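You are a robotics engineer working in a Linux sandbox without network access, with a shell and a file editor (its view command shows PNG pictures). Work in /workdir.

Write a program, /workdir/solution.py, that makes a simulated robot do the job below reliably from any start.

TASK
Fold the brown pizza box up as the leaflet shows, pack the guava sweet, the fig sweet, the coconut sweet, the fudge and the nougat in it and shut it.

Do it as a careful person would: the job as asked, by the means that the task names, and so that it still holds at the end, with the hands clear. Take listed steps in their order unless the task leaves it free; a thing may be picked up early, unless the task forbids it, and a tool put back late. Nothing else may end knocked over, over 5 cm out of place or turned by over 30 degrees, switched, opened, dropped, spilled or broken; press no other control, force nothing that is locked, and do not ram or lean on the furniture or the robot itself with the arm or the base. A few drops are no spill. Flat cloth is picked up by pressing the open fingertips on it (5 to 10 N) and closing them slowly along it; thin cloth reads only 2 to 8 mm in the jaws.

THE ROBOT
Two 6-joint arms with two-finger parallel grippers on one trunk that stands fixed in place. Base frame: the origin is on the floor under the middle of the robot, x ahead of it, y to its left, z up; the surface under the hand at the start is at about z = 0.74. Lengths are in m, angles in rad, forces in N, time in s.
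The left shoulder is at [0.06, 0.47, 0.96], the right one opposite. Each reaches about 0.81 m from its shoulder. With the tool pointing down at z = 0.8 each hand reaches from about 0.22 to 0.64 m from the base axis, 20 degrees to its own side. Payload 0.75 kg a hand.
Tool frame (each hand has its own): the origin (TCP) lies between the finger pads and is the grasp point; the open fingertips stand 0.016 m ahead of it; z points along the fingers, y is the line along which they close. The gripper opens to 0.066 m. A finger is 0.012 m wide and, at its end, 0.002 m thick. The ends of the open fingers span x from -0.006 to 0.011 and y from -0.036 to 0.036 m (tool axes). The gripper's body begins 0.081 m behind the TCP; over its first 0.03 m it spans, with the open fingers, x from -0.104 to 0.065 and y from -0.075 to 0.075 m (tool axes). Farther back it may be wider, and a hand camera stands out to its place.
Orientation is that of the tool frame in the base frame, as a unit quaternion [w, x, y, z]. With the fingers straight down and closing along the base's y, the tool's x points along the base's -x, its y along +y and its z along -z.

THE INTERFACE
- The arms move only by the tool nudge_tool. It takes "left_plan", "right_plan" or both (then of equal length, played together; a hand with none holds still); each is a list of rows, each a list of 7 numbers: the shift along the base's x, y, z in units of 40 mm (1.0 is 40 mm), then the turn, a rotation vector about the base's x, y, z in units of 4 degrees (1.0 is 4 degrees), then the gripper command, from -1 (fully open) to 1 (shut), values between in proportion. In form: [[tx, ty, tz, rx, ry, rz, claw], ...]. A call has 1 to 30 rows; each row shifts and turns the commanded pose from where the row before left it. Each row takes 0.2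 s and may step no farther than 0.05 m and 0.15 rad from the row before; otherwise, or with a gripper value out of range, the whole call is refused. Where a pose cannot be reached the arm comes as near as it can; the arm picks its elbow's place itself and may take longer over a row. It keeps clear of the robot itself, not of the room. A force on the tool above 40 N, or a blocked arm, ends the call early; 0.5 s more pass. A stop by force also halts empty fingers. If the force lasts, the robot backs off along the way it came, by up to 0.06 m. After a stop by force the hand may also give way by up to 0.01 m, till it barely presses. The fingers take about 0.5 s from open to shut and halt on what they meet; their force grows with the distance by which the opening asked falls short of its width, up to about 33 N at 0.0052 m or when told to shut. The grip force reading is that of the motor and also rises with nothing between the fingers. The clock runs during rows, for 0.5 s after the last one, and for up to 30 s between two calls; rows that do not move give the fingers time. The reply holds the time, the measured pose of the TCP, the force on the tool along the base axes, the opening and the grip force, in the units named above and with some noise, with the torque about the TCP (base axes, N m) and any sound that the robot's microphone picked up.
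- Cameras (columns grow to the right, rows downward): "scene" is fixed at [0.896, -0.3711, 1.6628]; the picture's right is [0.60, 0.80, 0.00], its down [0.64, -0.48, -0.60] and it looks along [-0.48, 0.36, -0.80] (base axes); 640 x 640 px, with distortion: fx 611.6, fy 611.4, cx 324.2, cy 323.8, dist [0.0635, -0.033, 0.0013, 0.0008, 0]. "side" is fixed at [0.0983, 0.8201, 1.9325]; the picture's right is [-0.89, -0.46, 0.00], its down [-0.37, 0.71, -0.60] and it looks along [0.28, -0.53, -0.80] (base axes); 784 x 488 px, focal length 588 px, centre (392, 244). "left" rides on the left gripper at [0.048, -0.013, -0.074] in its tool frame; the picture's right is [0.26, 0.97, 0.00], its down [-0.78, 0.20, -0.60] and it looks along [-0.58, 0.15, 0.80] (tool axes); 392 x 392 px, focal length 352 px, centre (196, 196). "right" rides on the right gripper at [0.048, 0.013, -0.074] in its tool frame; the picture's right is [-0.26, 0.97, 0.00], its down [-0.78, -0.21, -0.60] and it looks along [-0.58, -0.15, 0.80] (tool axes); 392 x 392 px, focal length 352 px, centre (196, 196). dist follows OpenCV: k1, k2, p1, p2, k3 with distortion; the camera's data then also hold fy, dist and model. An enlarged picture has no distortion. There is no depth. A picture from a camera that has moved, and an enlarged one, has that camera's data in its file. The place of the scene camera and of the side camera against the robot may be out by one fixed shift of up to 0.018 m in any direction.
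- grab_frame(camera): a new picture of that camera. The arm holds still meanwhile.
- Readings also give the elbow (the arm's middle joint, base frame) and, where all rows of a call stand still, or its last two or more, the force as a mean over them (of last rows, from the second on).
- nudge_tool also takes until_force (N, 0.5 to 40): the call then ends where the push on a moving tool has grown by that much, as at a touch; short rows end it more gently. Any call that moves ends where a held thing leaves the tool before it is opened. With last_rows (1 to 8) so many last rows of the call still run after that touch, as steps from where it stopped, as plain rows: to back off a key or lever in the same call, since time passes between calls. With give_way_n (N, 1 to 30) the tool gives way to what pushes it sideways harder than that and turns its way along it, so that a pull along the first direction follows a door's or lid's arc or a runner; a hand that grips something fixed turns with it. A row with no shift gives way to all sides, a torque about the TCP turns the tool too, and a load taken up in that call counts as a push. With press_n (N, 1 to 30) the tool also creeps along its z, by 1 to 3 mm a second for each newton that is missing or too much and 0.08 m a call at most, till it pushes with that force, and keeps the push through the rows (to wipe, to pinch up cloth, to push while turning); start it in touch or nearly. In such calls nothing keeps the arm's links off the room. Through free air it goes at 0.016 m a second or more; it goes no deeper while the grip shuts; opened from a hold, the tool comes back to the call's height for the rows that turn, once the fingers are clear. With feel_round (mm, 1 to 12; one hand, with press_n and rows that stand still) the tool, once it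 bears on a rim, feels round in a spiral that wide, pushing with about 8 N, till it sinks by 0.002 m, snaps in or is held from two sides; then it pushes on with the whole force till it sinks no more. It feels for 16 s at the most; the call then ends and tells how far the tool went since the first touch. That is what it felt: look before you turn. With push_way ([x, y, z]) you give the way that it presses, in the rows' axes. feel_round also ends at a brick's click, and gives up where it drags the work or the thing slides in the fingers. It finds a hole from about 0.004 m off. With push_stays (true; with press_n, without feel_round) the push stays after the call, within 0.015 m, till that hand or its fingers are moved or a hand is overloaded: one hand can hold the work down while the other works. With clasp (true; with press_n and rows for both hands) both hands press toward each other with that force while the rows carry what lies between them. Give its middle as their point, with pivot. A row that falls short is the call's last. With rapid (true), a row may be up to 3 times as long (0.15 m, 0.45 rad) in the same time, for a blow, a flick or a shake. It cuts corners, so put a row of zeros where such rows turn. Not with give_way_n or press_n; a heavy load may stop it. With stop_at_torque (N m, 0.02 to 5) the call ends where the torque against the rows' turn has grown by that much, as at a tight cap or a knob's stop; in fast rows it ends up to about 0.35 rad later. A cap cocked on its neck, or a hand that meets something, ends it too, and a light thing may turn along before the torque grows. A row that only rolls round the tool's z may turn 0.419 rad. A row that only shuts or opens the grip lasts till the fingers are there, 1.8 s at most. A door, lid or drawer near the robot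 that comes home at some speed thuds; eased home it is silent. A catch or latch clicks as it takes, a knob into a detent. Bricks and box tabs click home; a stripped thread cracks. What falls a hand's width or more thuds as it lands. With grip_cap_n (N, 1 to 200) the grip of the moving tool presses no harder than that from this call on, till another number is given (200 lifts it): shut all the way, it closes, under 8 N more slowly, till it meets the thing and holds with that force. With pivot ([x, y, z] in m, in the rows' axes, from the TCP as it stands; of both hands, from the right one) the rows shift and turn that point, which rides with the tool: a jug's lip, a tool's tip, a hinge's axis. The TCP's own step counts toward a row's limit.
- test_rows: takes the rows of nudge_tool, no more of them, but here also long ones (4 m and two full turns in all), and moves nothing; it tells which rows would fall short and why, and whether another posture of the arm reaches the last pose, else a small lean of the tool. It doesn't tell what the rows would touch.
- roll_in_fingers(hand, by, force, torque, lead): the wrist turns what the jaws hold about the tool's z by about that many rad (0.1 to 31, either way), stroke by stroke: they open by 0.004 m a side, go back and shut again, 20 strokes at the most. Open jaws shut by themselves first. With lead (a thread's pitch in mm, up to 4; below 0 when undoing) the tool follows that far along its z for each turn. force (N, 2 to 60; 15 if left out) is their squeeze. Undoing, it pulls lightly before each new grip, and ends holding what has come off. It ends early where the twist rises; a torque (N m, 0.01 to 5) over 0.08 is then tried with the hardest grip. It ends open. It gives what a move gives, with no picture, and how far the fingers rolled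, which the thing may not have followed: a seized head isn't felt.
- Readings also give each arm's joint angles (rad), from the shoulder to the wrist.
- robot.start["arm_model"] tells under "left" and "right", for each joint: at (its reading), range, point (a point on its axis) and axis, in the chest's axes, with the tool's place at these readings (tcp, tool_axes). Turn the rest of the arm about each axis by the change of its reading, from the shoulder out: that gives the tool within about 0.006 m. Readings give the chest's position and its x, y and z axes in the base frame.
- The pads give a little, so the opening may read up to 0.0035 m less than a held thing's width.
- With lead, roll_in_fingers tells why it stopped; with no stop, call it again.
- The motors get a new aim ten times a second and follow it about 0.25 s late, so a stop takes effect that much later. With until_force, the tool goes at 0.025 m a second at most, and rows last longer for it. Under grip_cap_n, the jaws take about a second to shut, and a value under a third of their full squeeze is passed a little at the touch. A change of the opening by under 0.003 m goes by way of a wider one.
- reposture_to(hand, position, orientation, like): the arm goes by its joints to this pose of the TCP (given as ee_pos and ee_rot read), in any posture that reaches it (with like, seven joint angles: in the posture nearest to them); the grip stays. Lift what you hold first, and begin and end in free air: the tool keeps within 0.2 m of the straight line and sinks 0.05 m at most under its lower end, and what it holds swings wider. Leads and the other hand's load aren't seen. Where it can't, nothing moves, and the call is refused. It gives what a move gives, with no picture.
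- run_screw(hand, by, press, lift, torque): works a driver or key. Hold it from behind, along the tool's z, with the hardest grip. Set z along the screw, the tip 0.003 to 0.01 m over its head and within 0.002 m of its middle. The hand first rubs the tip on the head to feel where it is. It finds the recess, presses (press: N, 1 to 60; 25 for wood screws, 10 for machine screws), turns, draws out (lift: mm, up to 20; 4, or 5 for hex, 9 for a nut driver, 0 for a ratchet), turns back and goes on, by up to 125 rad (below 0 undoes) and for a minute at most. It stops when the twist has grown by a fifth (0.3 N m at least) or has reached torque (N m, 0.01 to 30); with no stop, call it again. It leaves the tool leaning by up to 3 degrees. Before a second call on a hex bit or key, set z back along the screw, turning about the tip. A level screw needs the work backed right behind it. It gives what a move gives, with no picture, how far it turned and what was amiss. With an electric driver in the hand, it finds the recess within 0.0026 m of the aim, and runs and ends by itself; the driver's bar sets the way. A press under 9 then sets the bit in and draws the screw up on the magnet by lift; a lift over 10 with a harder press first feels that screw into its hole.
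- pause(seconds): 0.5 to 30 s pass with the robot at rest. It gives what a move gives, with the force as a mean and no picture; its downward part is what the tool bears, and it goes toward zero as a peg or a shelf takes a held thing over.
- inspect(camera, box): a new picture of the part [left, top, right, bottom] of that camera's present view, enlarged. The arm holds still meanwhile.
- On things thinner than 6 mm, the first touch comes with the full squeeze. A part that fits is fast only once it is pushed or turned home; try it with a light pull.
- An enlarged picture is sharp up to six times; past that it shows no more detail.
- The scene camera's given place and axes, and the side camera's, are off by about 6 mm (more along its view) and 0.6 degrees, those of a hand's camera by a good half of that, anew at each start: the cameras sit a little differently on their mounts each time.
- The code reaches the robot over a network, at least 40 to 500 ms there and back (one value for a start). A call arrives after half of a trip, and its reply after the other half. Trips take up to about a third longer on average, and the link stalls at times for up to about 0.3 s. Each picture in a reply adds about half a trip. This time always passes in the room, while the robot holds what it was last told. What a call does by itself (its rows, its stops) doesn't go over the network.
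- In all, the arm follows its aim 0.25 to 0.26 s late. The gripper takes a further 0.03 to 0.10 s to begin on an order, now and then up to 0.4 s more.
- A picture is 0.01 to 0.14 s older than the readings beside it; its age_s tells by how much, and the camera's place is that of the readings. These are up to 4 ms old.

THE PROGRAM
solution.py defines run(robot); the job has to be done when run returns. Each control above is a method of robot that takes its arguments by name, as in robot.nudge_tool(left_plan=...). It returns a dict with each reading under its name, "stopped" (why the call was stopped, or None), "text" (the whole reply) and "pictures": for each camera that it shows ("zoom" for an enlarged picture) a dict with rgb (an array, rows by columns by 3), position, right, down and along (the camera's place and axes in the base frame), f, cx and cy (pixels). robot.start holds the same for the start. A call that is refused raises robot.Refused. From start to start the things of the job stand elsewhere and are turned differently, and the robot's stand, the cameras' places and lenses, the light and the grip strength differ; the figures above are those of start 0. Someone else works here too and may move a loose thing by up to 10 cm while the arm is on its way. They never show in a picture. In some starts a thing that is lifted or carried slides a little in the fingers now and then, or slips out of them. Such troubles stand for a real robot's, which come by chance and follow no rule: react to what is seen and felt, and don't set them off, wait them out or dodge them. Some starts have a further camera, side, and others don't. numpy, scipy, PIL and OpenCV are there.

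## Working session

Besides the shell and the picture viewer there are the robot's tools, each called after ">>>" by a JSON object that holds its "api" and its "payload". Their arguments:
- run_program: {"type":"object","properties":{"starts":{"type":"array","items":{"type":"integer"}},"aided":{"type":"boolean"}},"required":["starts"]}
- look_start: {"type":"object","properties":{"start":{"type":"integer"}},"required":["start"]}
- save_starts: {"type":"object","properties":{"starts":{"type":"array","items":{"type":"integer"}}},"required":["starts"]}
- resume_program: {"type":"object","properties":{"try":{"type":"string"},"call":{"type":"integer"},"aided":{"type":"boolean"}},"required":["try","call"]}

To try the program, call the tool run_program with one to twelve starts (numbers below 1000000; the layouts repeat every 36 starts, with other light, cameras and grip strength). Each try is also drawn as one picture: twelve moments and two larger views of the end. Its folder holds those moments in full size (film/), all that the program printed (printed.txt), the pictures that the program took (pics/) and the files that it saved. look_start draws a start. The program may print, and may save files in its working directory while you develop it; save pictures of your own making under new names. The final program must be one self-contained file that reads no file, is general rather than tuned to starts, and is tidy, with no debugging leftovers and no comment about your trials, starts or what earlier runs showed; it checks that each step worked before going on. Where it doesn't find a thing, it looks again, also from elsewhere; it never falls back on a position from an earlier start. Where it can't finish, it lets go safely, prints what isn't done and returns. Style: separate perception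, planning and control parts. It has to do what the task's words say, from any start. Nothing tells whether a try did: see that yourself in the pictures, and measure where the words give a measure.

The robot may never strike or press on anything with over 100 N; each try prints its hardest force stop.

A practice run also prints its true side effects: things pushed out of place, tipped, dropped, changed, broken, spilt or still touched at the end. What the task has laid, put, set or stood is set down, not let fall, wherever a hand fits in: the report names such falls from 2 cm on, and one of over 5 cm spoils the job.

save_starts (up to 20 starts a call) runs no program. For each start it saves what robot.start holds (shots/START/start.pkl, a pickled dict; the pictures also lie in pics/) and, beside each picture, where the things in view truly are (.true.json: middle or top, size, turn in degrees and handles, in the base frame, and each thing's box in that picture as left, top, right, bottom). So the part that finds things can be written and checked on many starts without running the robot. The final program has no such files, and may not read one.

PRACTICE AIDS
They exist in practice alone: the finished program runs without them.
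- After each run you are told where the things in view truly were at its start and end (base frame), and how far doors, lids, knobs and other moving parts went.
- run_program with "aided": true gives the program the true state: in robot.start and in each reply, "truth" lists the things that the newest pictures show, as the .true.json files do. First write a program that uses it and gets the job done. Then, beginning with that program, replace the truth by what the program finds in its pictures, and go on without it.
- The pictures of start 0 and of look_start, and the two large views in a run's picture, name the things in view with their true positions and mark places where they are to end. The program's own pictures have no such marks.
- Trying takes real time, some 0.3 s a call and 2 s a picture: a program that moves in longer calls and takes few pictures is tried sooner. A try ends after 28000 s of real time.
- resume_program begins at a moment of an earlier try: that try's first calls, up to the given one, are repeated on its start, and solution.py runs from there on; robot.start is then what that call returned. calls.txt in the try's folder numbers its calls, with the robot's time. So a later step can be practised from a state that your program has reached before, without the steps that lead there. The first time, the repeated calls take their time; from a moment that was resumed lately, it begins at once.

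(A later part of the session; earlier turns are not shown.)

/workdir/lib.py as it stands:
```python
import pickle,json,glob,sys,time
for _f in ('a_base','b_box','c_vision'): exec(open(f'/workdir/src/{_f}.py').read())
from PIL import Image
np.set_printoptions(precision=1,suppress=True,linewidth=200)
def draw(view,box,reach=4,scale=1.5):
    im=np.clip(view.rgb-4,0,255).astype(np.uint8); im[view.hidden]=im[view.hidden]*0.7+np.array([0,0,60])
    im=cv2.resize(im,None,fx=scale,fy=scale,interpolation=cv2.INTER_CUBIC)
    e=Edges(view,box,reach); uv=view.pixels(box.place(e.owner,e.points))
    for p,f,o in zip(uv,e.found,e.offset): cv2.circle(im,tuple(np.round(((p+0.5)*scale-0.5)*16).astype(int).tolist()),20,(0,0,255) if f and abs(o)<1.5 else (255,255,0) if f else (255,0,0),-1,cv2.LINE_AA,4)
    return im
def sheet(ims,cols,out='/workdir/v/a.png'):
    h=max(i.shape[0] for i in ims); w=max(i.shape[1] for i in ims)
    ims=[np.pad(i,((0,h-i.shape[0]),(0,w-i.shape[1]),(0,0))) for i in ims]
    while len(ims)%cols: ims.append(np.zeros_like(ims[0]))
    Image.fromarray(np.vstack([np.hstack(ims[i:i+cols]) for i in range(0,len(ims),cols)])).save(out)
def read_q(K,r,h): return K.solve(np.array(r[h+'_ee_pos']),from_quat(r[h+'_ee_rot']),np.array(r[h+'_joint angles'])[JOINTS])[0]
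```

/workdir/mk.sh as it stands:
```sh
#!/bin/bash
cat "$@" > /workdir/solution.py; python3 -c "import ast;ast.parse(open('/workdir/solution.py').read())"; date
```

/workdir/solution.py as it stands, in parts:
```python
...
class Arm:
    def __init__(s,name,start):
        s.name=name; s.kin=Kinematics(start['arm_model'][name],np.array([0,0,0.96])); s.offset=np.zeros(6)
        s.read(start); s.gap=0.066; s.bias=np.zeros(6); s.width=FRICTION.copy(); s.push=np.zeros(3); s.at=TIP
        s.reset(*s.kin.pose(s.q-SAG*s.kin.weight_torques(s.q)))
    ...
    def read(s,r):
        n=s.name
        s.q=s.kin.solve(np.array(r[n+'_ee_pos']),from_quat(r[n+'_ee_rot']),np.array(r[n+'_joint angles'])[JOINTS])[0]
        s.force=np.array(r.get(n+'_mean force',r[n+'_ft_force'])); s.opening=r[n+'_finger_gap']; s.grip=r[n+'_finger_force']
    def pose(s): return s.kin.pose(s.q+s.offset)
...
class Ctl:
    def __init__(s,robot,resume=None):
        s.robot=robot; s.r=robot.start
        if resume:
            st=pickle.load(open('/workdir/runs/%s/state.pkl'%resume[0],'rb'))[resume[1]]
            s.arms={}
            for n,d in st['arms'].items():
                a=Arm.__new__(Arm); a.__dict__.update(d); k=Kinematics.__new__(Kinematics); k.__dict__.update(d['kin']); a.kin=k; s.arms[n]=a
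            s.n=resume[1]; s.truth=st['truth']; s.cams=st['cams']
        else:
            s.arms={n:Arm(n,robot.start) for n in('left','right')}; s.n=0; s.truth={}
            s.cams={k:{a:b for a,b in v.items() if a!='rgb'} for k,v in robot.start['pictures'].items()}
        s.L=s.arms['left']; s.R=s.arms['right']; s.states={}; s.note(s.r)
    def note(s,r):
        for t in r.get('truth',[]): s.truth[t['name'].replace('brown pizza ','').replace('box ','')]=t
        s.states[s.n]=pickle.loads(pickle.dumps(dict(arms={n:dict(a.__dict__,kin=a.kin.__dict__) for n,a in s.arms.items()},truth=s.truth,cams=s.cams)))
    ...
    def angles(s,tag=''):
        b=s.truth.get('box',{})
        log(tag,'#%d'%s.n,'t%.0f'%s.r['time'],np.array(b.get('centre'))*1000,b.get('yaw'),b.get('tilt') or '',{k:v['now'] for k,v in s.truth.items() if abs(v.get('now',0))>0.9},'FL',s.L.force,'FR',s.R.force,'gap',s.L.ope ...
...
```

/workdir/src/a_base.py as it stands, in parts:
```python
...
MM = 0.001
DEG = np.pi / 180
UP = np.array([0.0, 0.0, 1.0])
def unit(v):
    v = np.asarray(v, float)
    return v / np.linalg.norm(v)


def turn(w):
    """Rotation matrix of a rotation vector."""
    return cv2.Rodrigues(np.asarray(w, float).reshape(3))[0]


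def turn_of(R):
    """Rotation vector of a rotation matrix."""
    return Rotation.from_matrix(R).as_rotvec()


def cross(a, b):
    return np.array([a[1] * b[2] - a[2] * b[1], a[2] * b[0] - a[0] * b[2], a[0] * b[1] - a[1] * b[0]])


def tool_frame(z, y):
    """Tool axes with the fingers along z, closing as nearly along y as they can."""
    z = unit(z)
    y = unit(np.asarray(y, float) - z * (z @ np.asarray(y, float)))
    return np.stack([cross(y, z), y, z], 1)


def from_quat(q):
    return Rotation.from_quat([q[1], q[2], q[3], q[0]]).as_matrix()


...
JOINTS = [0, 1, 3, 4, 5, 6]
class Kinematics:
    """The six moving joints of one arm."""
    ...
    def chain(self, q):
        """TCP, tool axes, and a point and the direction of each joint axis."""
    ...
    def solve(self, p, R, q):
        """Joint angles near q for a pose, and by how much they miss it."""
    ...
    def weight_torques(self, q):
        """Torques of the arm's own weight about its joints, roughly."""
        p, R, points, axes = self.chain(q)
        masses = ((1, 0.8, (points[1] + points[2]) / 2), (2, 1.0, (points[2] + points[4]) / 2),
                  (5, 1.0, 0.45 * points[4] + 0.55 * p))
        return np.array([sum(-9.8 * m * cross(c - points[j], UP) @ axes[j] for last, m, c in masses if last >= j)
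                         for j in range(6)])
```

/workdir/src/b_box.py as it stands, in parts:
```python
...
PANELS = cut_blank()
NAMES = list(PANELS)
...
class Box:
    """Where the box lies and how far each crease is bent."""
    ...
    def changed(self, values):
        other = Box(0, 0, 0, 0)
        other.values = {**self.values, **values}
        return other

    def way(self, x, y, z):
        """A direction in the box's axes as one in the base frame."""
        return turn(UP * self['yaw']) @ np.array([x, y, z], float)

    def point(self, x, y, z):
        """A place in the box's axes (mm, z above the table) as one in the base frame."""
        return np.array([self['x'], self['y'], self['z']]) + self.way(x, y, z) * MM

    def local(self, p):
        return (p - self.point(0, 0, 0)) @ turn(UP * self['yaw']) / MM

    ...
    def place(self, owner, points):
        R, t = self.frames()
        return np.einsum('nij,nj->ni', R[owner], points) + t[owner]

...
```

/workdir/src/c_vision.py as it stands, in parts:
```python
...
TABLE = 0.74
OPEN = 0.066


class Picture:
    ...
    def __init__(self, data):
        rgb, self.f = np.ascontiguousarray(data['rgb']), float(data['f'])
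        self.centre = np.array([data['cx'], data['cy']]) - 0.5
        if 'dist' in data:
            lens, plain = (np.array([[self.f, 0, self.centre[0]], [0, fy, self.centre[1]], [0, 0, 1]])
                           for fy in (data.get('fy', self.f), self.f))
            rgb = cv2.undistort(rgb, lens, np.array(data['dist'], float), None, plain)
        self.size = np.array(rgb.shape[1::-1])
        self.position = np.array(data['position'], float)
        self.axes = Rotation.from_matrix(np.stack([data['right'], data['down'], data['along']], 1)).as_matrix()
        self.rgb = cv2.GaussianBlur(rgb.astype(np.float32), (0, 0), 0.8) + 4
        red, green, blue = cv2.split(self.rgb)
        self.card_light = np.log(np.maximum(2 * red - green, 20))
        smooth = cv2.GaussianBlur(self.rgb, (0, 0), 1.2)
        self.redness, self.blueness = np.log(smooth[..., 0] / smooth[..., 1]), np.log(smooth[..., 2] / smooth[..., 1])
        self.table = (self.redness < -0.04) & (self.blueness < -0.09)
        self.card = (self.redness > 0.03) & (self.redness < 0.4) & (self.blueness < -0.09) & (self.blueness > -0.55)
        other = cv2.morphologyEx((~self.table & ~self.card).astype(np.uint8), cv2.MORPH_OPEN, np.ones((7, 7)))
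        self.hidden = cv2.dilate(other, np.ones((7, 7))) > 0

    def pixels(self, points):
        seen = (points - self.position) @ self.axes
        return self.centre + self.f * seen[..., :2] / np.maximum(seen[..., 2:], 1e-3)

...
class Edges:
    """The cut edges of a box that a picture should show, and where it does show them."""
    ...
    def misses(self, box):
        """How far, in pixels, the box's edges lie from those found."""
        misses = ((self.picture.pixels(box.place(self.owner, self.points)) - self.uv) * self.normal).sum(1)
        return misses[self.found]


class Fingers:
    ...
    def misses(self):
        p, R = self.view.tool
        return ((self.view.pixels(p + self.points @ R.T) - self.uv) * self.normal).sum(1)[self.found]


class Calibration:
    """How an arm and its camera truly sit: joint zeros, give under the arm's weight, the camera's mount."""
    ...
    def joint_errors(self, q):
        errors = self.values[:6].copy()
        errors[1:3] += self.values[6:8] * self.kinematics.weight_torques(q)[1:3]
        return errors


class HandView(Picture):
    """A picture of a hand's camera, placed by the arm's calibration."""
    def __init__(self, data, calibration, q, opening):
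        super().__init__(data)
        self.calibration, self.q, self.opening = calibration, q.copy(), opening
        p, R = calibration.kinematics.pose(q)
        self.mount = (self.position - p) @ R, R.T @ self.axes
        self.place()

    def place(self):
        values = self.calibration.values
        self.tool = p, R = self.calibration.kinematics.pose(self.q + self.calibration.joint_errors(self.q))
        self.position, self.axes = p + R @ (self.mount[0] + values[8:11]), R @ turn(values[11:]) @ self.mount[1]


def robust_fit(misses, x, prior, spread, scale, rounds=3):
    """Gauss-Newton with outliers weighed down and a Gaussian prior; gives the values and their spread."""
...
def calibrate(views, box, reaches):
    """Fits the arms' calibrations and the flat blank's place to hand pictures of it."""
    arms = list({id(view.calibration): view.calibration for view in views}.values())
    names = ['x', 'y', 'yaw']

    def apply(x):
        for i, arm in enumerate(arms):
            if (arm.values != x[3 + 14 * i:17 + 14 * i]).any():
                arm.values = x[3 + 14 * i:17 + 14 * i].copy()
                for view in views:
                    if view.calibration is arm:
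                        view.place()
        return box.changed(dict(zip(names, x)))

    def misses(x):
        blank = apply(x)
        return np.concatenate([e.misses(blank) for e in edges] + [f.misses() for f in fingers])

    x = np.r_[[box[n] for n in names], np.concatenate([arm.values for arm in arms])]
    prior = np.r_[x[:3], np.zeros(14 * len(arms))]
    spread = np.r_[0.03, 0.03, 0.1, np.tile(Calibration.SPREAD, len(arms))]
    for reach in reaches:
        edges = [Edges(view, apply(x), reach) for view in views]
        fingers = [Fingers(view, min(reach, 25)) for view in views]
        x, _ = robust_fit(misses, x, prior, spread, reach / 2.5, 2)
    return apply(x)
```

```bash
cd /workdir && python3 - <<'EOF'
s=open('src/c_vision.py').read()
s=s.replace("""        self.card = (self.redness > 0.03) & (self.redness < 0.4) & (self.blueness < -0.09) & (self.blueness > -0.55)
""","""        self.card = ((self.redness > np.where(smooth[..., 0] < 85, 0.11, 0.03)) & (self.redness < 0.5)
                     & (self.blueness < -0.09) & (self.blueness > -0.6))
""")
s=s.replace("""        self.mount = (self.position - p) @ R, R.T @ self.axes
        self.place()
""","""        self.mount = (self.position - p) @ R, R.T @ self.axes
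        self.place()
        fingers = np.zeros(self.hidden.shape, np.uint8)
        for s in (-1, 1):
            corners = (FINGER + [0, opening / 2, 0]) * [1, s, 1]
            uv = self.pixels(self.tool[0] + corners @ self.tool[1].T)
            cv2.fillConvexPoly(fingers, cv2.convexHull(np.clip(uv, -3000, 3000).astype(np.int32)), 1)
        self.hidden |= cv2.dilate(fingers, np.ones((9, 9))) > 0
""")
s=s.replace("""OPEN = 0.066
""","""OPEN = 0.066
FINGER = np.array([(7.9, 0.6, 16.2), (-1.7, 0.6, 16.2), (-16.3, 0.6, -53), (23.8, 25.9, -53), (7.9, 1.5, 16.2)]) * MM
""")
s=s.replace("""    names = ['x', 'y', 'yaw']
""","""    names = ['x', 'y', 'z', 'yaw']
""").replace("x[3 + 14 * i:17 + 14 * i]","x[4 + 14 * i:18 + 14 * i]").replace("prior = np.r_[x[:3], np.zeros","prior = np.r_[x[:2], TABLE, x[3], np.zeros").replace("np.r_[0.03, 0.03, 0.1, np.tile","np.r_[0.03, 0.03, 0.001, 0.1, np.tile")
s+='''

def agreement(views, box, panels=None, reach=3):
    """How many of the box's edge points the pictures bear out, and how many they should show."""
    edges = [Edges(view, box, reach, panels) for view in views]
    return (sum(e.spacing[e.found & (np.abs(e.offset) < reach - 0.6)].sum() for e in edges),
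            sum(e.spacing.sum() for e in edges))


def with_children(name):
    return [name] + [child for other in NAMES if PANELS[other][0] == name for child in with_children(other)]


def sweep(views, box, name, angles):
    """The box with one crease at the angle that the pictures bear out best."""
    scores = []
    for angle in angles:
        edges = [Edges(view, box.changed({name: angle}), 4, with_children(name)) for view in views]
        scores.append(sum((e.spacing * (np.minimum(e.strength / 0.25, 1) * e.found
                                        * (1 - (e.offset / 5) ** 2) - 0.35)).sum() for e in edges))
    return box.changed({name: angles[int(np.argmax(scores))]})


def track(views, box, spreads, reaches):
    """Fits the named values of the box to the pictures; gives it and how sure each value is."""
    names = list(spreads)
    x = prior = np.array([box[n] for n in names])
    for reach in reaches:
        edges = [Edges(view, box.changed(dict(zip(names, x))), reach) for view in views]
        x, sure = robust_fit(lambda x: np.concatenate([e.misses(box.changed(dict(zip(names, x)))) for e in edges]),
                             x, prior, np.array(list(spreads.values())), reach / 2.5, 2)
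    return box.changed(dict(zip(names, x))), dict(zip(names, sure))
'''
open('src/c_vision.py','w').write(s)
EOF
cat > src/e_control.py <<'EOF'


# ---------------------------------------------------------------- control

TIP = np.array([3.1, 0, 16.2]) * MM
NO_PUSH = np.zeros(3)


class Setback(Exception):
    """A move did not go as planned; the step may be tried again."""


class Pose:
    """Where the middle between the fingertips is to be, the tool's axes, the opening, and the push of a tip."""

    def __init__(self, tip, axes, gap=OPEN, push=NO_PUSH, finger=0):
        self.tip, self.axes, self.gap, self.push, self.finger = np.array(tip, float), axes, gap, np.array(push, float), finger

    @staticmethod
    def at(point, axes, gap=OPEN, finger=0, push=0.0, jaws=None):
        """The pose with the lowest point of one finger's tip (-1 or 1; 0 for both) at a point."""
        tip = point - axes[:, 1] * finger * gap / 2 + UP * 4.8 * MM * abs(axes[2, 0])
        return Pose(tip, axes, gap if jaws is None else jaws, -UP * push, finger * gap / 2)

    def but(self, **changes):
        return Pose(**{**vars(self), **changes})

    def raised(self, by):
        return self.but(tip=self.tip + UP * by, push=NO_PUSH)

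    def tool(self):
        return self.tip - self.axes @ TIP, self.axes

    def towards(self, other, step=0.025):
        """Even steps from this pose to another."""
        w = turn_of(other.axes @ self.axes.T)
        count = 1 + int(max(np.linalg.norm(other.tip - self.tip) / step, np.linalg.norm(w) / 0.12,
                            np.linalg.norm(other.push - self.push) / 6))
        return [Pose(self.tip + (other.tip - self.tip) * u, turn(w * u) @ self.axes, self.gap + (other.gap - self.gap) * u,
                     self.push + (other.push - self.push) * u, other.finger) for u in np.arange(1, count + 1) / count]


class Arm:
    """Turns poses into rows, allowing for the joints' errors, friction, sag and softness."""

    FRICTION = np.array([2.5, 16.5, 8.0, 2.5, 4.0, 3.5]) / 1000
    SAG = np.array([0, 2.8, 1.4, 0, 0, 0]) / 1000
    STIFFNESS = np.array([100.0, 210, 230, 60, 110, 30])

    def __init__(self, name, start):
        self.name = name
        self.kinematics = Kinematics(start['arm_model'][name], np.array(start['chest position'], float))
        self.calibration = Calibration(self.kinematics)
        self.friction = self.FRICTION.copy()
        self.read(start)
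        self.restart(self.q - self.SAG * self.kinematics.weight_torques(self.q), OPEN)

    def read(self, reply):
        self.q = self.kinematics.solve(np.array(reply[self.name + '_ee_pos']), from_quat(reply[self.name + '_ee_rot']),
                                       np.array(reply[self.name + '_joint angles'])[JOINTS])[0]
        self.opening, self.grip = reply[self.name + '_finger_gap'], reply[self.name + '_finger_force']
        self.force = np.array(reply.get(self.name + '_mean force', reply[self.name + '_ft_force']))

    def restart(self, commanded, gap):
        """Takes the place where the arm stands as its goal, with these joint angles commanded."""
        self.command, self.aim, self.goal = self.kinematics.pose(commanded), self.q.copy(), self.pose().but(gap=gap)
        self.heading, self.came, self.bias = np.zeros(6), np.zeros(6), np.zeros(6)

    def pose(self):
        p, R = self.kinematics.pose(self.q + self.calibration.joint_errors(self.q))
        return Pose(p + R @ TIP, R, self.opening)

    def joints_for(self, pose, near):
        """The readings at which the hand truly is at a pose, and by how much they miss it."""
        q, miss = self.kinematics.solve(*pose.tool(), near + self.calibration.joint_errors(near))
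        return q - self.calibration.joint_errors(q), miss

    def rows(self, path):
        rows = []
        for pose in path:
            q, miss = self.joints_for(pose, self.aim)
            if miss > 0.002:
                log('MISS', self.name, miss, pose.tip * 1000)
            self.heading = np.clip(self.heading + (q - self.aim) / 0.0015, -1, 1)
            self.aim, self.goal = q, pose
            rows += self.rows_to_aim()
        return rows

    def rows_to_aim(self):
        p, R, points, axes = self.kinematics.chain(self.aim)
        torques = np.cross(axes, p + R @ (TIP + [0, self.goal.finger, 0]) - points) @ self.goal.push
        p, R = self.kinematics.pose(self.aim - self.SAG * self.kinematics.weight_torques(self.aim)
                                    + self.friction * self.heading + self.bias + torques / self.STIFFNESS)
        shift, w = p - self.command[0], turn_of(R @ self.command[1].T)
        self.command = p, R
        count = 1 + int(max(np.linalg.norm(shift) / 0.049, np.linalg.norm(w) / 0.148))
        claw = np.clip(1 - 2 * self.goal.gap / OPEN, -1, 1)
        return [[float(v) for v in np.r_[shift / count / 0.04, w / count / (4 * DEG), claw]]] * count

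    def rest(self):
        """Rows that take the allowance for friction away again, so that the joints do not creep on."""
        self.came, self.heading = self.heading, np.zeros(6)
        return self.rows_to_aim()

    def learn(self):
        """Learns from where the arm has come to rest in free air; tells whether it is close to its goal."""
        error = self.aim - self.q
        off = np.abs(error) > np.array([0.7, 0.8, 1.2, 4, 3, 4]) / 1000
        lesson = error * off * (np.abs(self.came) > 0.9)
        self.bias += 0.6 * lesson
        self.friction = np.clip(self.friction + 0.3 * lesson * self.came, 0.5 * self.FRICTION, 1.4 * self.FRICTION)
        close = np.linalg.norm(self.goal.tip - self.pose().tip) < 0.0015 and np.abs(error).max() < 0.012
        self.heading = np.sign(error) * off * (not close)
        return close


class Hands:
    """Moves the two arms and takes their pictures."""

    def __init__(self, robot):
        self.robot, self.heard = robot, ''
        self.arms = {name: Arm(name, robot.start) for name in ('left', 'right')}

    def take(self, reply):
        for arm in self.arms.values():
            arm.read(reply)
        self.heard += reply['text']
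        if reply['stopped']:
            for arm in self.arms.values():
                arm.restart(arm.q, arm.goal.gap)
            raise Setback(reply['stopped'])

    def send(self, plans, **options):
        count = max(len(rows) for rows in plans.values())
        plans = {arm.name + '_plan': rows + [[0.0] * 6 + rows[-1][6:]] * (count - len(rows)) for arm, rows in plans.items()}
        for first in range(0, count, 30):
            self.take(self.robot.nudge_tool(**{key: rows[first:first + 30] for key, rows in plans.items()}, **options))

    def play(self, paths, wait=2, **options):
        """Runs a path of poses for each of these arms at the same time."""
        plans = {}
        for arm, path in paths.items():
            rows = arm.rows(path) or arm.rows_to_aim()
            plans[arm] = rows + ([[0.0] * 6 + rows[-1][6:]] * wait + arm.rest() if wait else [])
        self.send(plans, **options)

    def move(self, arm, *poses, step=0.025, **options):
        self.play({arm: through(arm.goal, poses, step)}, **options)

    def settle(self, arm):
        for _ in range(2):
            if arm.learn():
                return
            self.play({arm: []})

    def view(self, arm):
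        reply = self.robot.grab_frame(camera=arm.name)
        arm.read(reply)
        return HandView(reply['pictures'][arm.name], arm.calibration, arm.q, arm.opening)


def through(start, poses, step=0.025):
    """A path along straight lines from one pose through others."""
    path = []
    for pose in poses:
        path += start.towards(pose, step)
        start = pose
    return path
EOF
cat > exp/dev.py <<'EOF'


import pickle, copy
LOG=open('log.txt','w')
def log(*a):
    print(*a,file=LOG); LOG.flush()
np.set_printoptions(precision=1,suppress=True,linewidth=200)
def freeze(o,memo):
    if id(o) in memo: return memo[id(o)]
    if isinstance(o,Spy): return ('SPY',)
    if type(o).__module__==Spy.__module__ and hasattr(o,'__dict__'):
        r=memo[id(o)]={'CLASS':type(o).__name__}; r.update({k:freeze(v,memo) for k,v in vars(o).items()}); return r
    if isinstance(o,dict): return {k:freeze(v,memo) for k,v in o.items()}
    if isinstance(o,(list,tuple)): return type(o)(freeze(v,memo) for v in o)
    return copy.deepcopy(o)
def thaw(o,memo,spy):
    if id(o) in memo: return memo[id(o)]
    if isinstance(o,tuple) and len(o)==1 and isinstance(o[0],str) and o[0]=='SPY': return spy
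    if isinstance(o,dict) and 'CLASS' in o:
        c=globals()[o['CLASS']]; r=memo[id(o)]=c.__new__(c); r.__dict__.update({k:thaw(v,memo,spy) for k,v in o.items() if k!='CLASS'}); return r
    if isinstance(o,dict): return {k:thaw(v,memo,spy) for k,v in o.items()}
    if isinstance(o,(list,tuple)): return type(o)(thaw(v,memo,spy) for v in o)
    return o
class Spy:
    """counts calls, keeps truth and pictures"""
    def __init__(s,robot):
        s.robot=robot; s.start=robot.start; s.Refused=robot.Refused; s.n=0; s.truth={}; s.fresh={}; s.states={}; s.shots=[]; s.r=robot.start; s.note(robot.start)
        s.cams={k:{a:b for a,b in v.items() if a!='rgb'} for k,v in robot.start.get('pictures',{}).items()}
    def note(s,r):
        for t in r.get('truth',[]): s.truth[t['name'].replace('brown pizza ','').replace('box ','')]=t
    def __getattr__(s,name):
        def call(**kw):
            r=getattr(s.robot,name)(**kw); s.n+=1; s.r=r; s.note(r)
            for l in r['text'].split('\n'):
                if any(w in l for w in('sound','click','thud','hear')): log('SOUND #%d'%s.n,l)
            if r['stopped']: log('STOPPED #%d'%s.n,r['stopped'])
            if r.get('pictures'): s.shots.append(dict(n=s.n,reply={k:v for k,v in r.items() if k not in('pictures','truth','text')},pics={k:dict(v,rgb=cv2.imencode('.png',v['rgb'])[1]) for k,v in r['pictures'].items()},truth=dict(s.truth)))
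            return r
        return call
    def tell(s,tag=''):
        b=s.truth.get('box',{'centre':[0,0,0]}); r=s.r
        log(tag,'#%d'%s.n,'t%.0f'%r['time'],np.array(b.get('centre'))*1000,b.get('yaw'),b.get('tilt') or '',{k:v['now'] for k,v in s.truth.items() if abs(v.get('now',0))>1.5},
            'F',*[np.array(r[h+'_ft_force']) for h in('left','right')],'gap %.1f %.1f'%(r['left_finger_gap']*1000,r['right_finger_gap']*1000))
    def zoom(s,X,half=0.13,cam='scene'):
        p=s.cams[cam]; d=np.array(X)-p['position']; z=d@p['along']
        u=p['cx']+p['f']*(d@p['right'])/z; v=p['cy']+p['f']*(d@p['down'])/z; h=p['f']*half/z
        s.inspect(camera=cam,box=[int(u-h),int(v-h),int(u+h),int(v+h)])
    def mark(s,tag,job):
        s.states[s.n]=dict(job=freeze(job,{}),truth=dict(s.truth),cams=s.cams); log('MARK',tag,s.n)
    def resume(s,run,n):
        st=pickle.load(open('/workdir/runs/%s/state.pkl'%run,'rb'))[n]; s.n=n; s.truth=st['truth']; s.cams=st['cams']; return thaw(st['job'],{},s)
    def save(s):
        pickle.dump(s.states,open('state.pkl','wb')); pickle.dump(s.shots,open('shots.pkl','wb'))
def run(robot):
    global SPY
    SPY=Spy(robot)
    try: main(SPY)
    finally: SPY.save()
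EOF
cat > exp/ops.py <<'EOF'


def hand_axes(box, lean_to, lean, close, roll=0.0):
    """Tool axes: the hand leans back towards lean_to (box xy), closes along `close`; the camera is on the low side."""
    back, close = unit(box.way(*lean_to, 0)), box.way(*close, 0)
    axes = tool_frame(-UP * np.cos(lean * DEG) - back * np.sin(lean * DEG), close)
    if axes[:, 0] @ back < 0:
        axes = axes * [-1, -1, 1]
    return turn(cross(close, UP) * roll * DEG) @ axes


def finger_on(axes, way):
    return 1 if axes[:, 1] @ way > 0 else -1


class Job:
    def __init__(s,robot):
        s.hands=Hands(robot); s.F,s.H=s.hands.arms['left'],s.hands.arms['right']
        cv,bv=pickle.load(open('/workdir/cal30.pkl','rb'))
        for n,a in s.hands.arms.items(): a.calibration.values=cv[n]; a.goal=a.pose()
        s.box=Box(0,0,0,0).changed(bv)
    def truth_angles(s):
        s.box=s.box.changed({k:v['now']*DEG for k,v in SPY.truth.items() if 'now' in v})
    def look(s,*arms,tag='look'):
        views=[s.hands.view(a) for a in arms]; s.truth_angles(); b0=s.box
        s.box,sure=track(views,s.box,dict(x=.006,y=.006,yaw=.04),(30,20,12,7,4,3))
        SPY.shots[-1]['box']=s.box.values; SPY.shots[-1]['cal']={n:a.calibration.values for n,a in s.hands.arms.items()}
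        SPY.tell('%s moved %.1f %.1f %.1f agree %.0f/%.0f |'%(tag,*b0.local(s.box.point(0,0,0))[:2],(s.box['yaw']-b0['yaw'])/DEG,*agreement(views,s.box)))
    def rep(s,tag,arm):
        p=arm.pose(); log(tag,arm.name,'tips',*[s.box.local(p.tip+p.axes[:,1]*k*p.gap/2) for k in(-1,1)],'grip',arm.grip,'F',arm.force@turn(UP*s.box['yaw']))
    def over(s,arm,pose,z=0.085):
        """travel: up, across, down to above the pose"""
        g=arm.goal; h=s.box['z']+z
        s.hands.move(arm,g.raised(max(0,h-g.tip[2])),pose.raised(max(0,h-pose.tip[2])),step=0.04)
    def hold(s,arm,x,y,axes,gap=0.04,N=27):
        s.over(arm,Pose.at(s.box.point(x,y,3),axes,gap))
        s.hands.move(arm,Pose.at(s.box.point(x,y,8),axes,gap),Pose.at(s.box.point(x,y,3),axes,gap,push=N),step=0.02); s.rep('hold',arm)
    def unhold(s,arm,z=0.08):
        s.hands.move(arm,arm.goal.raised(0),arm.goal.raised(z))
    def pinch(s,arm,crease,out,width,axes_of,cap=15,N=24,top=24,inside=None):
        """crease: box xy of the point on the crease; out: unit xy"""
        b=s.box; inside=62-width+4 if inside is None else inside
        inside=OPEN/MM-5-width if inside is None else inside
        def P(z,roll,gap=OPEN,**k):
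            ax=axes_of(roll); return Pose.at(s.box.point(*(np.array(crease)-np.array(out)*inside),z),ax,gap,-finger_on(ax,s.box.way(*out,0)),**k)
        s.over(arm,P(10,-3)); s.hands.move(arm,P(10,-3)); s.hands.settle(arm); s.look(arm,tag='  pre-pinch'); s.hands.move(arm,P(8,-3)); s.rep('above',arm)
        s.hands.move(arm,P(3,-3,push=N)); s.rep('press',arm)
        s.hands.play({arm:[P(3,-3,(inside+width+1)*MM,push=N,jaws=0)]*2},grip_cap_n=cap); s.rep('squeeze',arm); g=arm.opening
        s.hands.play({arm:[P(3,r,g-0.004*(r/30)**2,push=N,jaws=0) for r in np.linspace(2,top,5)]},wait=0); s.rep('rolled',arm); SPY.tell('   ')
        s.hands.play({arm:[P(3,top,g,push=f,jaws=arm.opening) for f in (N*0.6,N*0.3,2)]+[P(6,top,OPEN)]},grip_cap_n=200,wait=0)
        s.hands.move(arm,P(40,top/2))
    def push_path(s,name,crease,out,width,axes,a0,a1,bite=12):
        fing=finger_on(axes,s.box.way(*out,0)); path=[]
        for th in np.linspace(a0,a1,int(abs(a1-a0)/7)+2):
            t=th*DEG
            if th<=90: d,z=width*np.cos(t)+1.5*np.sin(t)+0.6,max(1.0,1.5+width*np.sin(t)-bite*min(1,0.5+th/120))
            else: r=width-bite; d,z=r*np.cos(t)+2.1*np.sin(t),1.5+r*np.sin(t)-2.1*np.cos(t)
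            path.append(Pose.at(s.box.point(*(np.array(crease)+np.array(out)*d),z),axes,OPEN,fing))
        return path
    def push(s,arm,name,crease,out,width,axes,goal,show=()):
        now=min(s.box[name]/DEG,88); path=s.push_path(name,crease,out,width,axes,now,goal)
        start=path[0].but(tip=path[0].tip+s.box.way(*out,0)*0.008+UP*0.002)
        s.over(arm,start); s.hands.move(arm,start); s.hands.settle(arm); s.look(arm,tag='  pre-push')
        a=now
        for b in [v for v in show if now<v<goal]+[goal]:
            s.hands.play({arm:s.push_path(name,crease,out,width,axes,a,b)},wait=2 if b==goal else 0); s.rep('  at %d'%b,arm); SPY.tell('     '); a=b
        if show: SPY.zoom(s.box.point(*crease,20))
        s.hands.play({arm:s.push_path(name,crease,out,width,axes,goal,max(now,0.6*(goal-13)-12))[::2]}); s.hands.move(arm,arm.goal.raised(0.06))
EOF
cat > exp/e6.py <<'EOF'
def main(robot):
    j=Job(robot); F,H=j.F,j.H; h=j.hands
    for s,name in ((-1,'left side'),(1,'right side')):
        ax=lambda roll,lean=20: hand_axes(j.box,(0,-1),lean,(s,0),roll)
        j.hold(H,-s*45,25,hand_axes(j.box,(0,1),30,(1,0)))
        j.pinch(F,(s*91.5,-25),(s,0),48,ax,inside=13); j.look(F,H,tag='pinched')
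        for goal in ((110,140,160,172) if s<0 else (165,)):
            j.push(F,name,(s*91.5,-25),(s,0),48,ax(-5),goal,show=(30,50,70,90,120) if goal in(110,165) else ()); j.look(F,H,tag='AFTER %d'%goal)
        j.over(F,Pose.at(j.box.point(0,-110,100),ax(0))); j.unhold(H); robot.zoom(j.box.point(0,0,0),0.2); robot.tell('end'); robot.mark(name,j)
EOF
cat > t1.py <<'EOF'
from lib import *
D=pickle.load(open(f'runs/005_start30/log.pkl','rb')); views=[]; cal={}; cv,bv=pickle.load(open('cal_005_start30.pkl','rb'))
for h in('left','right'):
    K=Kinematics(D['start']['arm_model'][h],np.array([0,0,.96])); cal[h]=Calibration(K); cal[h].values=cv[h]
    views+=[HandView(e['pic'],cal[h],read_q(K,e['r'],h),e['r'][h+'_finger_gap']) for e in D['log'] if e['hand']==h and 'pic' in e]
box=calibrate(views,Box(0,0,0,0).changed(bv),(8,5,3,3)); print(box['x'],box['y'],box['z'],box['yaw']/DEG)
for h in cal: print(h,cal[h].values*1000)
print(np.array([np.median(np.abs(Edges(v,box,8).misses(box))) for v in views]))
pickle.dump(({h:cal[h].values for h in cal},box.values),open(f'cal30.pkl','wb'))
EOF
python3 t1.py; echo 'S="src/a_base.py src/b_box.py src/c_vision.py src/e_control.py exp/dev.py"' > S.sh; . ./S.sh; ./mk.sh $S exp/ops.py exp/e6.py
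cat > fake.py <<'EOF'
"""dry run of solution.py against an ideal kinematic robot (catches crashes and reach problems)"""
import sys,os,pickle,numpy as np
os.makedirs('/tmp/fake',exist_ok=True); src=open('/workdir/solution.py').read(); os.chdir('/tmp/fake')
G={'__name__':'sol'}; exec(compile(src,'solution.py','exec'),G)
class Fake:
    class Refused(Exception): pass
    def __init__(s,k):
        s.start=pickle.load(open(f'/workdir/shots/{k}/start.pkl','rb')); s.r={a:b for a,b in s.start.items()}; s.t=0
        s.K={h:G['Kinematics'](s.start['arm_model'][h],np.array([0,0,.96])) for h in('left','right')}
        s.q={h:np.array(s.start[h+'_joint angles'])[G['JOINTS']] for h in s.K}; s.cmd={h:s.K[h].pose(s.q[h]) for h in s.K}
        if len(sys.argv)>2:
            st=pickle.load(open(f'/workdir/runs/{sys.argv[2]}/state.pkl','rb'))[int(sys.argv[3])]['job']['hands']['arms']
            for h in s.K: s.q[h]=st[h]['q']; s.cmd[h]=st[h]['command']
    def out(s,pics={}):
        r=dict(s.r,stopped=None,text='',pictures=pics,time=s.t)
        for h in s.K:
            p,R=s.K[h].pose(s.q[h]); r[h+'_ee_pos']=p; r[h+'_ee_rot']=G['to_quat'](R); r[h+'_joint angles']=np.insert(s.q[h],2,0)
        return r
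    def nudge_tool(s,**k):
        for h in s.K:
            for row in k.get(h+'_plan',[]):
                p,R=s.cmd[h]; s.cmd[h]=(p+np.array(row[:3])*.04,G['turn'](np.array(row[3:6])*4*np.pi/180)@R); q=s.K[h].solve(*s.cmd[h],s.q[h])[0]
                if abs(q[4])<0.2 or np.abs(q-s.q[h]).max()>0.35: print('SING/JUMP',h,q.round(2))
                s.q[h]=q; s.r[h+'_finger_gap']=(1-row[6])*.033 if row[6]<1 else 0.055
        s.t+=0.7+0.2*max(len(k.get(h+'_plan',[])) for h in s.K); return s.out()
    def grab_frame(s,camera):
        d=dict(s.start['pictures'][camera]); d['rgb']=d['rgb']*0
        if camera in s.K:
            p0,R0=np.array(s.start[camera+'_ee_pos']),G['from_quat'](s.start[camera+'_ee_rot']); p,R=s.K[camera].pose(s.q[camera])
            d['position']=p+R@R0.T@(d['position']-p0)
            for a in('right','down','along'): d[a]=R@R0.T@d[a]
        s.t+=0.3; return s.out({camera:d})
    def inspect(s,**k): return s.out()
    def pause(s,**k): return s.out()
f=Fake(int(sys.argv[1])); G['run'](f); print('time',f.t,'misses',open('log.txt').read().count('MISS'))
EOF
python3 fake.py 30; grep MISS /tmp/fake/log.txt | head
```

```text
0.33476587934009117 0.020846565474432335 0.7389907158572719 -177.62983887325547
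left [-11.7  17.5 -14.3  -9.   65.5 -33.7  -0.8   1.8   3.2  -1.1  -3.3   3.7   2.7  -0.1]
right [ 10.2  -1.1   0.2   9.6 -21.1 -39.6   0.3   1.5   1.7  -1.   -2.    5.2   5.6   1.5]
[0.1 0.7 0.9 0.4 0.5 0.5 0.8 0.3 0.3 0.9 0.1 0.4 0.1 1.1 0.1 0.4 0.1 0.3 0.5 0.3 0.6 0.2 0.5 0.3 0.3 0.4 0.3 0.3 0.6 0.2 0.2 0.4 0.3 0.4 0.3 0.5 0.2 0.4 0.3 0.2 0.3 0.4 0.3 0.3]
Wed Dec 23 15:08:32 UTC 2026
SING/JUMP left [ 0.8  0.7  1.5 -0.1  0.4 -0.7]
time 153.89999999999998 misses 0
```

```bash
cd /workdir && cat >> exp/ops.py <<'EOF'
    def drag(s,x,y,yaw,N=12):
        b=s.box; spots={s.F:(-110,(0,-1)),s.H:(190,(0,1))}
        P=lambda b,a,z,**k: Pose.at(b.point(0,spots[a][0],z),hand_axes(b,spots[a][1],15,(1,0)),0.05,**k)
        for a in spots: s.over(a,P(b,a,3))
        s.hands.play({a:through(a.goal,[P(b,a,8),P(b,a,3,push=N)],0.02) for a in spots})
        dy=(yaw-b['yaw']+np.pi)%(2*np.pi)-np.pi; n=int(np.hypot(x-b['x'],y-b['y'])/0.01+abs(dy)/0.05)+2
        bs=[b.changed(dict(x=b['x']+(x-b['x'])*u,y=b['y']+(y-b['y'])*u,yaw=b['yaw']+dy*u)) for u in np.arange(1,n+1)/n]
        s.hands.play({a:[P(c,a,3,push=N) for c in bs] for a in spots}); s.box=bs[-1]; SPY.tell('dragged')
        s.hands.play({a:through(a.goal,[a.goal.raised(0),a.goal.raised(0.12).but(gap=OPEN)],0.03) for a in spots}); s.look(s.F,s.H,tag='after drag')
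EOF
sed -i 's/^    for s,name in/    j.drag(0.38,0.05,np.pi); robot.mark("dragged",j)\n    for s,name in/' exp/e6.py; . ./S.sh; ./mk.sh $S exp/ops.py exp/e6.py; python3 fake.py 30; grep MISS /tmp/fake/log.txt | head
```

```text
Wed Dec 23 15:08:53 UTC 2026
time 166.09999999999997 misses 0
```

>>> {"api": "run_program", "payload": {"starts": [30], "aided": true}}

```text
start 30: the program crashed; ended at 13 s after 4 calls; force stops 1, the hardest at 40 N; side effects: sweets box front is still touched; sweets box lid is still touched; picture: runs/011_start30/film.png
truly, at the start (base frame, m): brown pizza box middle [0.34, 0.019, 0.741], turned -178.0 degrees; guava sweet middle [0.309, 0.355, 0.753], turned -172.0 degrees; brown pizza box inside top [0.34, 0.017, 0.743], turned -178.0 degrees; fig sweet middle [0.333, 0.448, 0.754], turned -75.0 degrees; coconut sweet middle [0.545, 0.314, 0.751], turned -12.0 degrees; fudge middle [0.355, -0.457, 0.752], turned -75.0 degrees; nougat middle [0.451, -0.381, 0.752], turned -135.0 degrees; brown pizza box inner wall middle [0.335, 0.194, 0.741], turned to 0.0 degrees (shut 90.0, open 0.0); brown pizza box wall top middle [0.336, 0.167, 0.741], turned to -0.0 degrees (shut 90.0, open 0.0); brown pizza box front wall middle [0.337, 0.14, 0.741], turned to -0.0 degrees (shut 90.0, open 0.0); brown pizza box left front ear middle [0.452, 0.144, 0.741], turned to -0.0 degrees (shut 90.0, open 0.0); brown pizza box back wall middle [0.343, -0.102, 0.741], turned to -0.0 degrees (shut 90.0, open 0.0); brown pizza box lid middle [0.346, -0.217, 0.741], turned to 0.0 degrees (shut 90.0, open 0.0); brown pizza box right back ear middle [0.228, -0.104, 0.741], turned to 0.0 degrees (shut 90.0, open 0.0); brown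 pizza box right lid wing middle [0.241, -0.223, 0.741], turned to 0.0 degrees (shut 90.0, open 0.0); brown pizza box right front ear middle [0.221, 0.138, 0.741], turned to -0.0 degrees (shut 90.0, open 0.0)
truly, at the end (base frame, m): brown pizza box middle [0.35, 0.024, 0.742], turned -179.0 degrees; guava sweet middle [0.309, 0.355, 0.753], turned -172.0 degrees; brown pizza box inside top [0.35, 0.022, 0.743], turned -179.0 degrees; fig sweet middle [0.333, 0.448, 0.754], turned -75.0 degrees; coconut sweet middle [0.545, 0.314, 0.751], turned -12.0 degrees; fudge middle [0.355, -0.457, 0.752], turned -75.0 degrees; nougat middle [0.451, -0.381, 0.752], turned -135.0 degrees; brown pizza box front wall middle [0.348, 0.145, 0.741], turned to -0.0 degrees (shut 90.0, open 0.0); brown pizza box wall top middle [0.347, 0.172, 0.741], turned to 0.4 degrees (shut 90.0, open 0.0); brown pizza box lid middle [0.354, -0.212, 0.741], turned to 0.1 degrees (shut 90.0, open 0.0); brown pizza box inner wall middle [0.347, 0.199, 0.742], turned to 0.0 degrees (shut 90.0, open 0.0); brown pizza box back wall middle [0.352, -0.097, 0.741], turned to -0.1 degrees (shut 90.0, open 0.0); brown pizza box right lid wing middle [0.249, -0.217, 0.742], turned to 0.3 degrees (shut 90.0, open 0.0); brown pizza box right front ear middle [0.232, 0.144, 0.742], turned to 0.0 degrees (shut 90.0, open 0.0); brown pizza box left lid wing middle [0.46, -0.213, 0.742], turned to 0.2 degrees (shut 90.0, open 0.0); brown pizza box left front ear middle [0.463, 0.149, 0.742], turned to 0.1 degrees (shut 90.0, open 0.0)
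truly, parts that move: brown pizza box inner wall turns from 90 (shut) to 0 (open) degrees: 0 at the start, 0 to 0 on the way, 0 at the end; brown pizza box wall top turns from 90 (shut) to 0 (open) degrees: -0 at the start, -0 to 0.4 on the way, 0.4 at the end; brown pizza box front wall turns from 90 (shut) to 0 (open) degrees: -0 at the start, -0 to -0 on the way, -0 at the end; brown pizza box left front ear turns from 90 (shut) to 0 (open) degrees: -0 at the start, -0 to 0.1 on the way, 0.1 at the end; brown pizza box back wall turns from 90 (shut) to 0 (open) degrees: -0 at the start, -0.1 to -0 on the way, -0.1 at the end; brown pizza box lid turns from 90 (shut) to 0 (open) degrees: 0 at the start, 0 to 0.1 on the way, 0.1 at the end; brown pizza box right back ear turns from 90 (shut) to 0 (open) degrees: 0 at the start, 0 to 0 on the way, 0 at the end; brown pizza box right lid wing turns from 90 (shut) to 0 (open) degrees: 0 at the start, 0 to 0.3 on the way, 0.3 at the end
Traceback (most recent call last):
  File "solution.py", line 691, in run
    try: main(SPY)
         ~~~~^^^^^
  File "solution.py", line 772, in main
    j.drag(0.38,0.05,np.pi); robot.mark("dragged",j)
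    ~~~~~~^^^^^^^^^^^^^^^^^
  File "solution.py", line 768, in drag
    s.hands.play({a:[P(c,a,3,push=N) for c in bs] for a in spots}); s.box=bs[-1]; SPY.tell('dragged')
    ~~~~~~~~~~~~^^^^^^^^^^^^^^^^^^^^^^^^^^^^^^^^^^^^^^^^^^^^^^^^^^
  File "solution.py", line 611, in play
    self.send(plans, **options)
    ~~~~~~~~~^^^^^^^^^^^^^^^^^^
  File "solution.py", line 603, in send
    self.take(self.robot.nudge_tool(**{key: rows[first:first + 30] for key, rows in plans.items()}, **options))
    ~~~~~~~~~^^^^^^^^^^^^^^^^^^^^^^^^^^^^^^^^^^^^^^^^^^^^^^^^^^^^^^^^^^^^^^^^^^^^^^^^^^^^^^^^^^^^^^^^^^^^^^^^^^
  File "solution.py", line 597, in take
    raise Setback(reply['stopped'])
<run_path>.Setback: stopped in row 5 (right hand): the force on the tool passed its limit at 40 N (the readings are from after the stop); the commanded pose is now the measured one
```

```bash
cd /workdir; cat runs/011_start30/log.txt
```

```text
STOPPED #4 stopped in row 5 (right hand): the force on the tool passed its limit at 40 N (the readings are from after the stop); the commanded pose is now the measured one
```

```bash
cd /workdir && cat > exp/e7.py <<'EOF'
def main(robot):
    j=Job(robot); F,H=j.F,j.H; h=j.hands
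    ax=hand_axes(j.box,(0,1),10,(1,0)); p=j.box.point(0,60,3)
    r=unit((p-[0.06,-0.47,0])*[1,1,0]); t=cross(UP,r); M=np.array([r,t,UP])
    j.over(H,Pose.at(p,ax,0.05)); 
    def leg(tag,d,N,z,mu):
        nonlocal p
        push=-UP*N+d*mu*N
        h.move(H,Pose.at(p+UP*z,ax,0.05).but(push=-UP*N),step=0.02,wait=0)
        log(tag,'N',N,'mu',mu,'start err',M@(H.pose().tip-H.goal.tip)*1000,'F',M@H.force)
        for k in range(3):
            p=p+d*0.012; h.move(H,Pose.at(p+UP*z,ax,0.05).but(push=push),step=0.005,wait=0)
            log('     err',M@(H.pose().tip-H.goal.tip)*1000,'F',M@H.force,robot.truth['box']['centre'])
    for N,z in ((0,0.01),(6,0),(16,0)):
        leg('tan+',t,N,z,0); leg('tan-',-t,N,z,0)
    for N,z,mu in ((0,0.01,0),(6,0,0.5),(12,0,0.5),(6,0,0)):
        leg('out',r,N,z,mu); leg('in',-r,N,z,mu)
    j.unhold(H)
EOF
. ./S.sh; ./mk.sh $S exp/ops.py exp/e7.py; python3 fake.py 30 2>&1 | tail -3
```

```text
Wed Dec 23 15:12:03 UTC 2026
    log('     err',M@(H.pose().tip-H.goal.tip)*1000,'F',M@H.force,robot.truth['box']['centre'])
                                                                  ~~~~~~~~~~~^^^^^^^
KeyError: 'box'
```

>>> {"api": "run_program", "payload": {"starts": [30], "aided": true}}

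```text
start 30: the program ran to its end; ended at 76 s after 58 calls; force stops 0; side effects: none; picture: runs/012_start30/film.png
truly, at the start (base frame, m): brown pizza box middle [0.34, 0.019, 0.741], turned -178.0 degrees; guava sweet middle [0.309, 0.355, 0.753], turned -172.0 degrees; brown pizza box inside top [0.34, 0.017, 0.743], turned -178.0 degrees; fig sweet middle [0.333, 0.448, 0.754], turned -75.0 degrees; coconut sweet middle [0.545, 0.314, 0.751], turned -12.0 degrees; fudge middle [0.355, -0.457, 0.752], turned -75.0 degrees; nougat middle [0.451, -0.381, 0.752], turned -135.0 degrees; brown pizza box inner wall middle [0.335, 0.194, 0.741], turned to 0.0 degrees (shut 90.0, open 0.0); brown pizza box wall top middle [0.336, 0.167, 0.741], turned to -0.0 degrees (shut 90.0, open 0.0); brown pizza box front wall middle [0.337, 0.14, 0.741], turned to -0.0 degrees (shut 90.0, open 0.0); brown pizza box left front ear middle [0.452, 0.144, 0.741], turned to -0.0 degrees (shut 90.0, open 0.0); brown pizza box back wall middle [0.343, -0.102, 0.741], turned to -0.0 degrees (shut 90.0, open 0.0); brown pizza box lid middle [0.346, -0.217, 0.741], turned to 0.0 degrees (shut 90.0, open 0.0); brown pizza box right back ear middle [0.228, -0.104, 0.741], turned to 0.0 degrees (shut 90.0, open 0.0); brown pizza box right lid wing middle [0.241, -0.223, 0.741], turned to 0.0 degrees (shut 90.0, open 0.0); brown pizza box right front ear middle [0.221, 0.138, 0.741], turned to -0.0 degrees (shut 90.0, open 0.0)
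truly, at the end (base frame, m): brown pizza box middle [0.338, 0.038, 0.741], turned -178.0 degrees; guava sweet middle [0.309, 0.355, 0.753], turned -172.0 degrees; brown pizza box inside top [0.338, 0.036, 0.743], turned -178.0 degrees; fig sweet middle [0.333, 0.448, 0.754], turned -75.0 degrees; coconut sweet middle [0.545, 0.314, 0.751], turned -12.0 degrees; fudge middle [0.355, -0.457, 0.752], turned -75.0 degrees; nougat middle [0.451, -0.381, 0.752], turned -135.0 degrees; brown pizza box back wall middle [0.342, -0.083, 0.742], turned to 0.0 degrees (shut 90.0, open 0.0); brown pizza box left back ear middle [0.457, -0.079, 0.742], turned to 0.2 degrees (shut 90.0, open 0.0); brown pizza box right back ear middle [0.226, -0.086, 0.742], turned to 0.3 degrees (shut 90.0, open 0.0); brown pizza box left side middle [0.454, 0.041, 0.742], turned to 0.3 degrees (shut 90.0, open 0.0); brown pizza box right side middle [0.223, 0.035, 0.742], turned to 0.4 degrees (shut 90.0, open 0.0); brown pizza box lid middle [0.345, -0.198, 0.742], turned to -0.0 degrees (shut 90.0, open 0.0); brown pizza box left lid wing middle [0.451, -0.198, 0.742], turned to 0.1 degrees (shut 90.0, open 0.0); brown pizza box right lid wing middle [0.24, -0.205, 0.742], turned to 0.1 degrees (shut 90.0, open 0.0); brown pizza box front wall middle [0.335, 0.159, 0.742], turned to 0.2 degrees (shut 90.0, open 0.0)
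truly, parts that move: brown pizza box inner wall turns from 90 (shut) to 0 (open) degrees: 0 at the start, 0 to 0 on the way, 0 at the end; brown pizza box wall top turns from 90 (shut) to 0 (open) degrees: -0 at the start, -0 to -0 on the way, -0 at the end; brown pizza box front wall turns from 90 (shut) to 0 (open) degrees: -0 at the start, -0 to 0.4 on the way, 0.2 at the end; brown pizza box left front ear turns from 90 (shut) to 0 (open) degrees: -0 at the start, -0 to 0.3 on the way, 0.3 at the end; brown pizza box back wall turns from 90 (shut) to 0 (open) degrees: -0 at the start, -0 to 0.2 on the way, 0 at the end; brown pizza box lid turns from 90 (shut) to 0 (open) degrees: 0 at the start, -0.2 to 0 on the way, -0 at the end; brown pizza box right back ear turns from 90 (shut) to 0 (open) degrees: 0 at the start, 0 to 0.4 on the way, 0.3 at the end; brown pizza box right lid wing turns from 90 (shut) to 0 (open) degrees: 0 at the start, 0 to 0.1 on the way, 0.1 at the end
```

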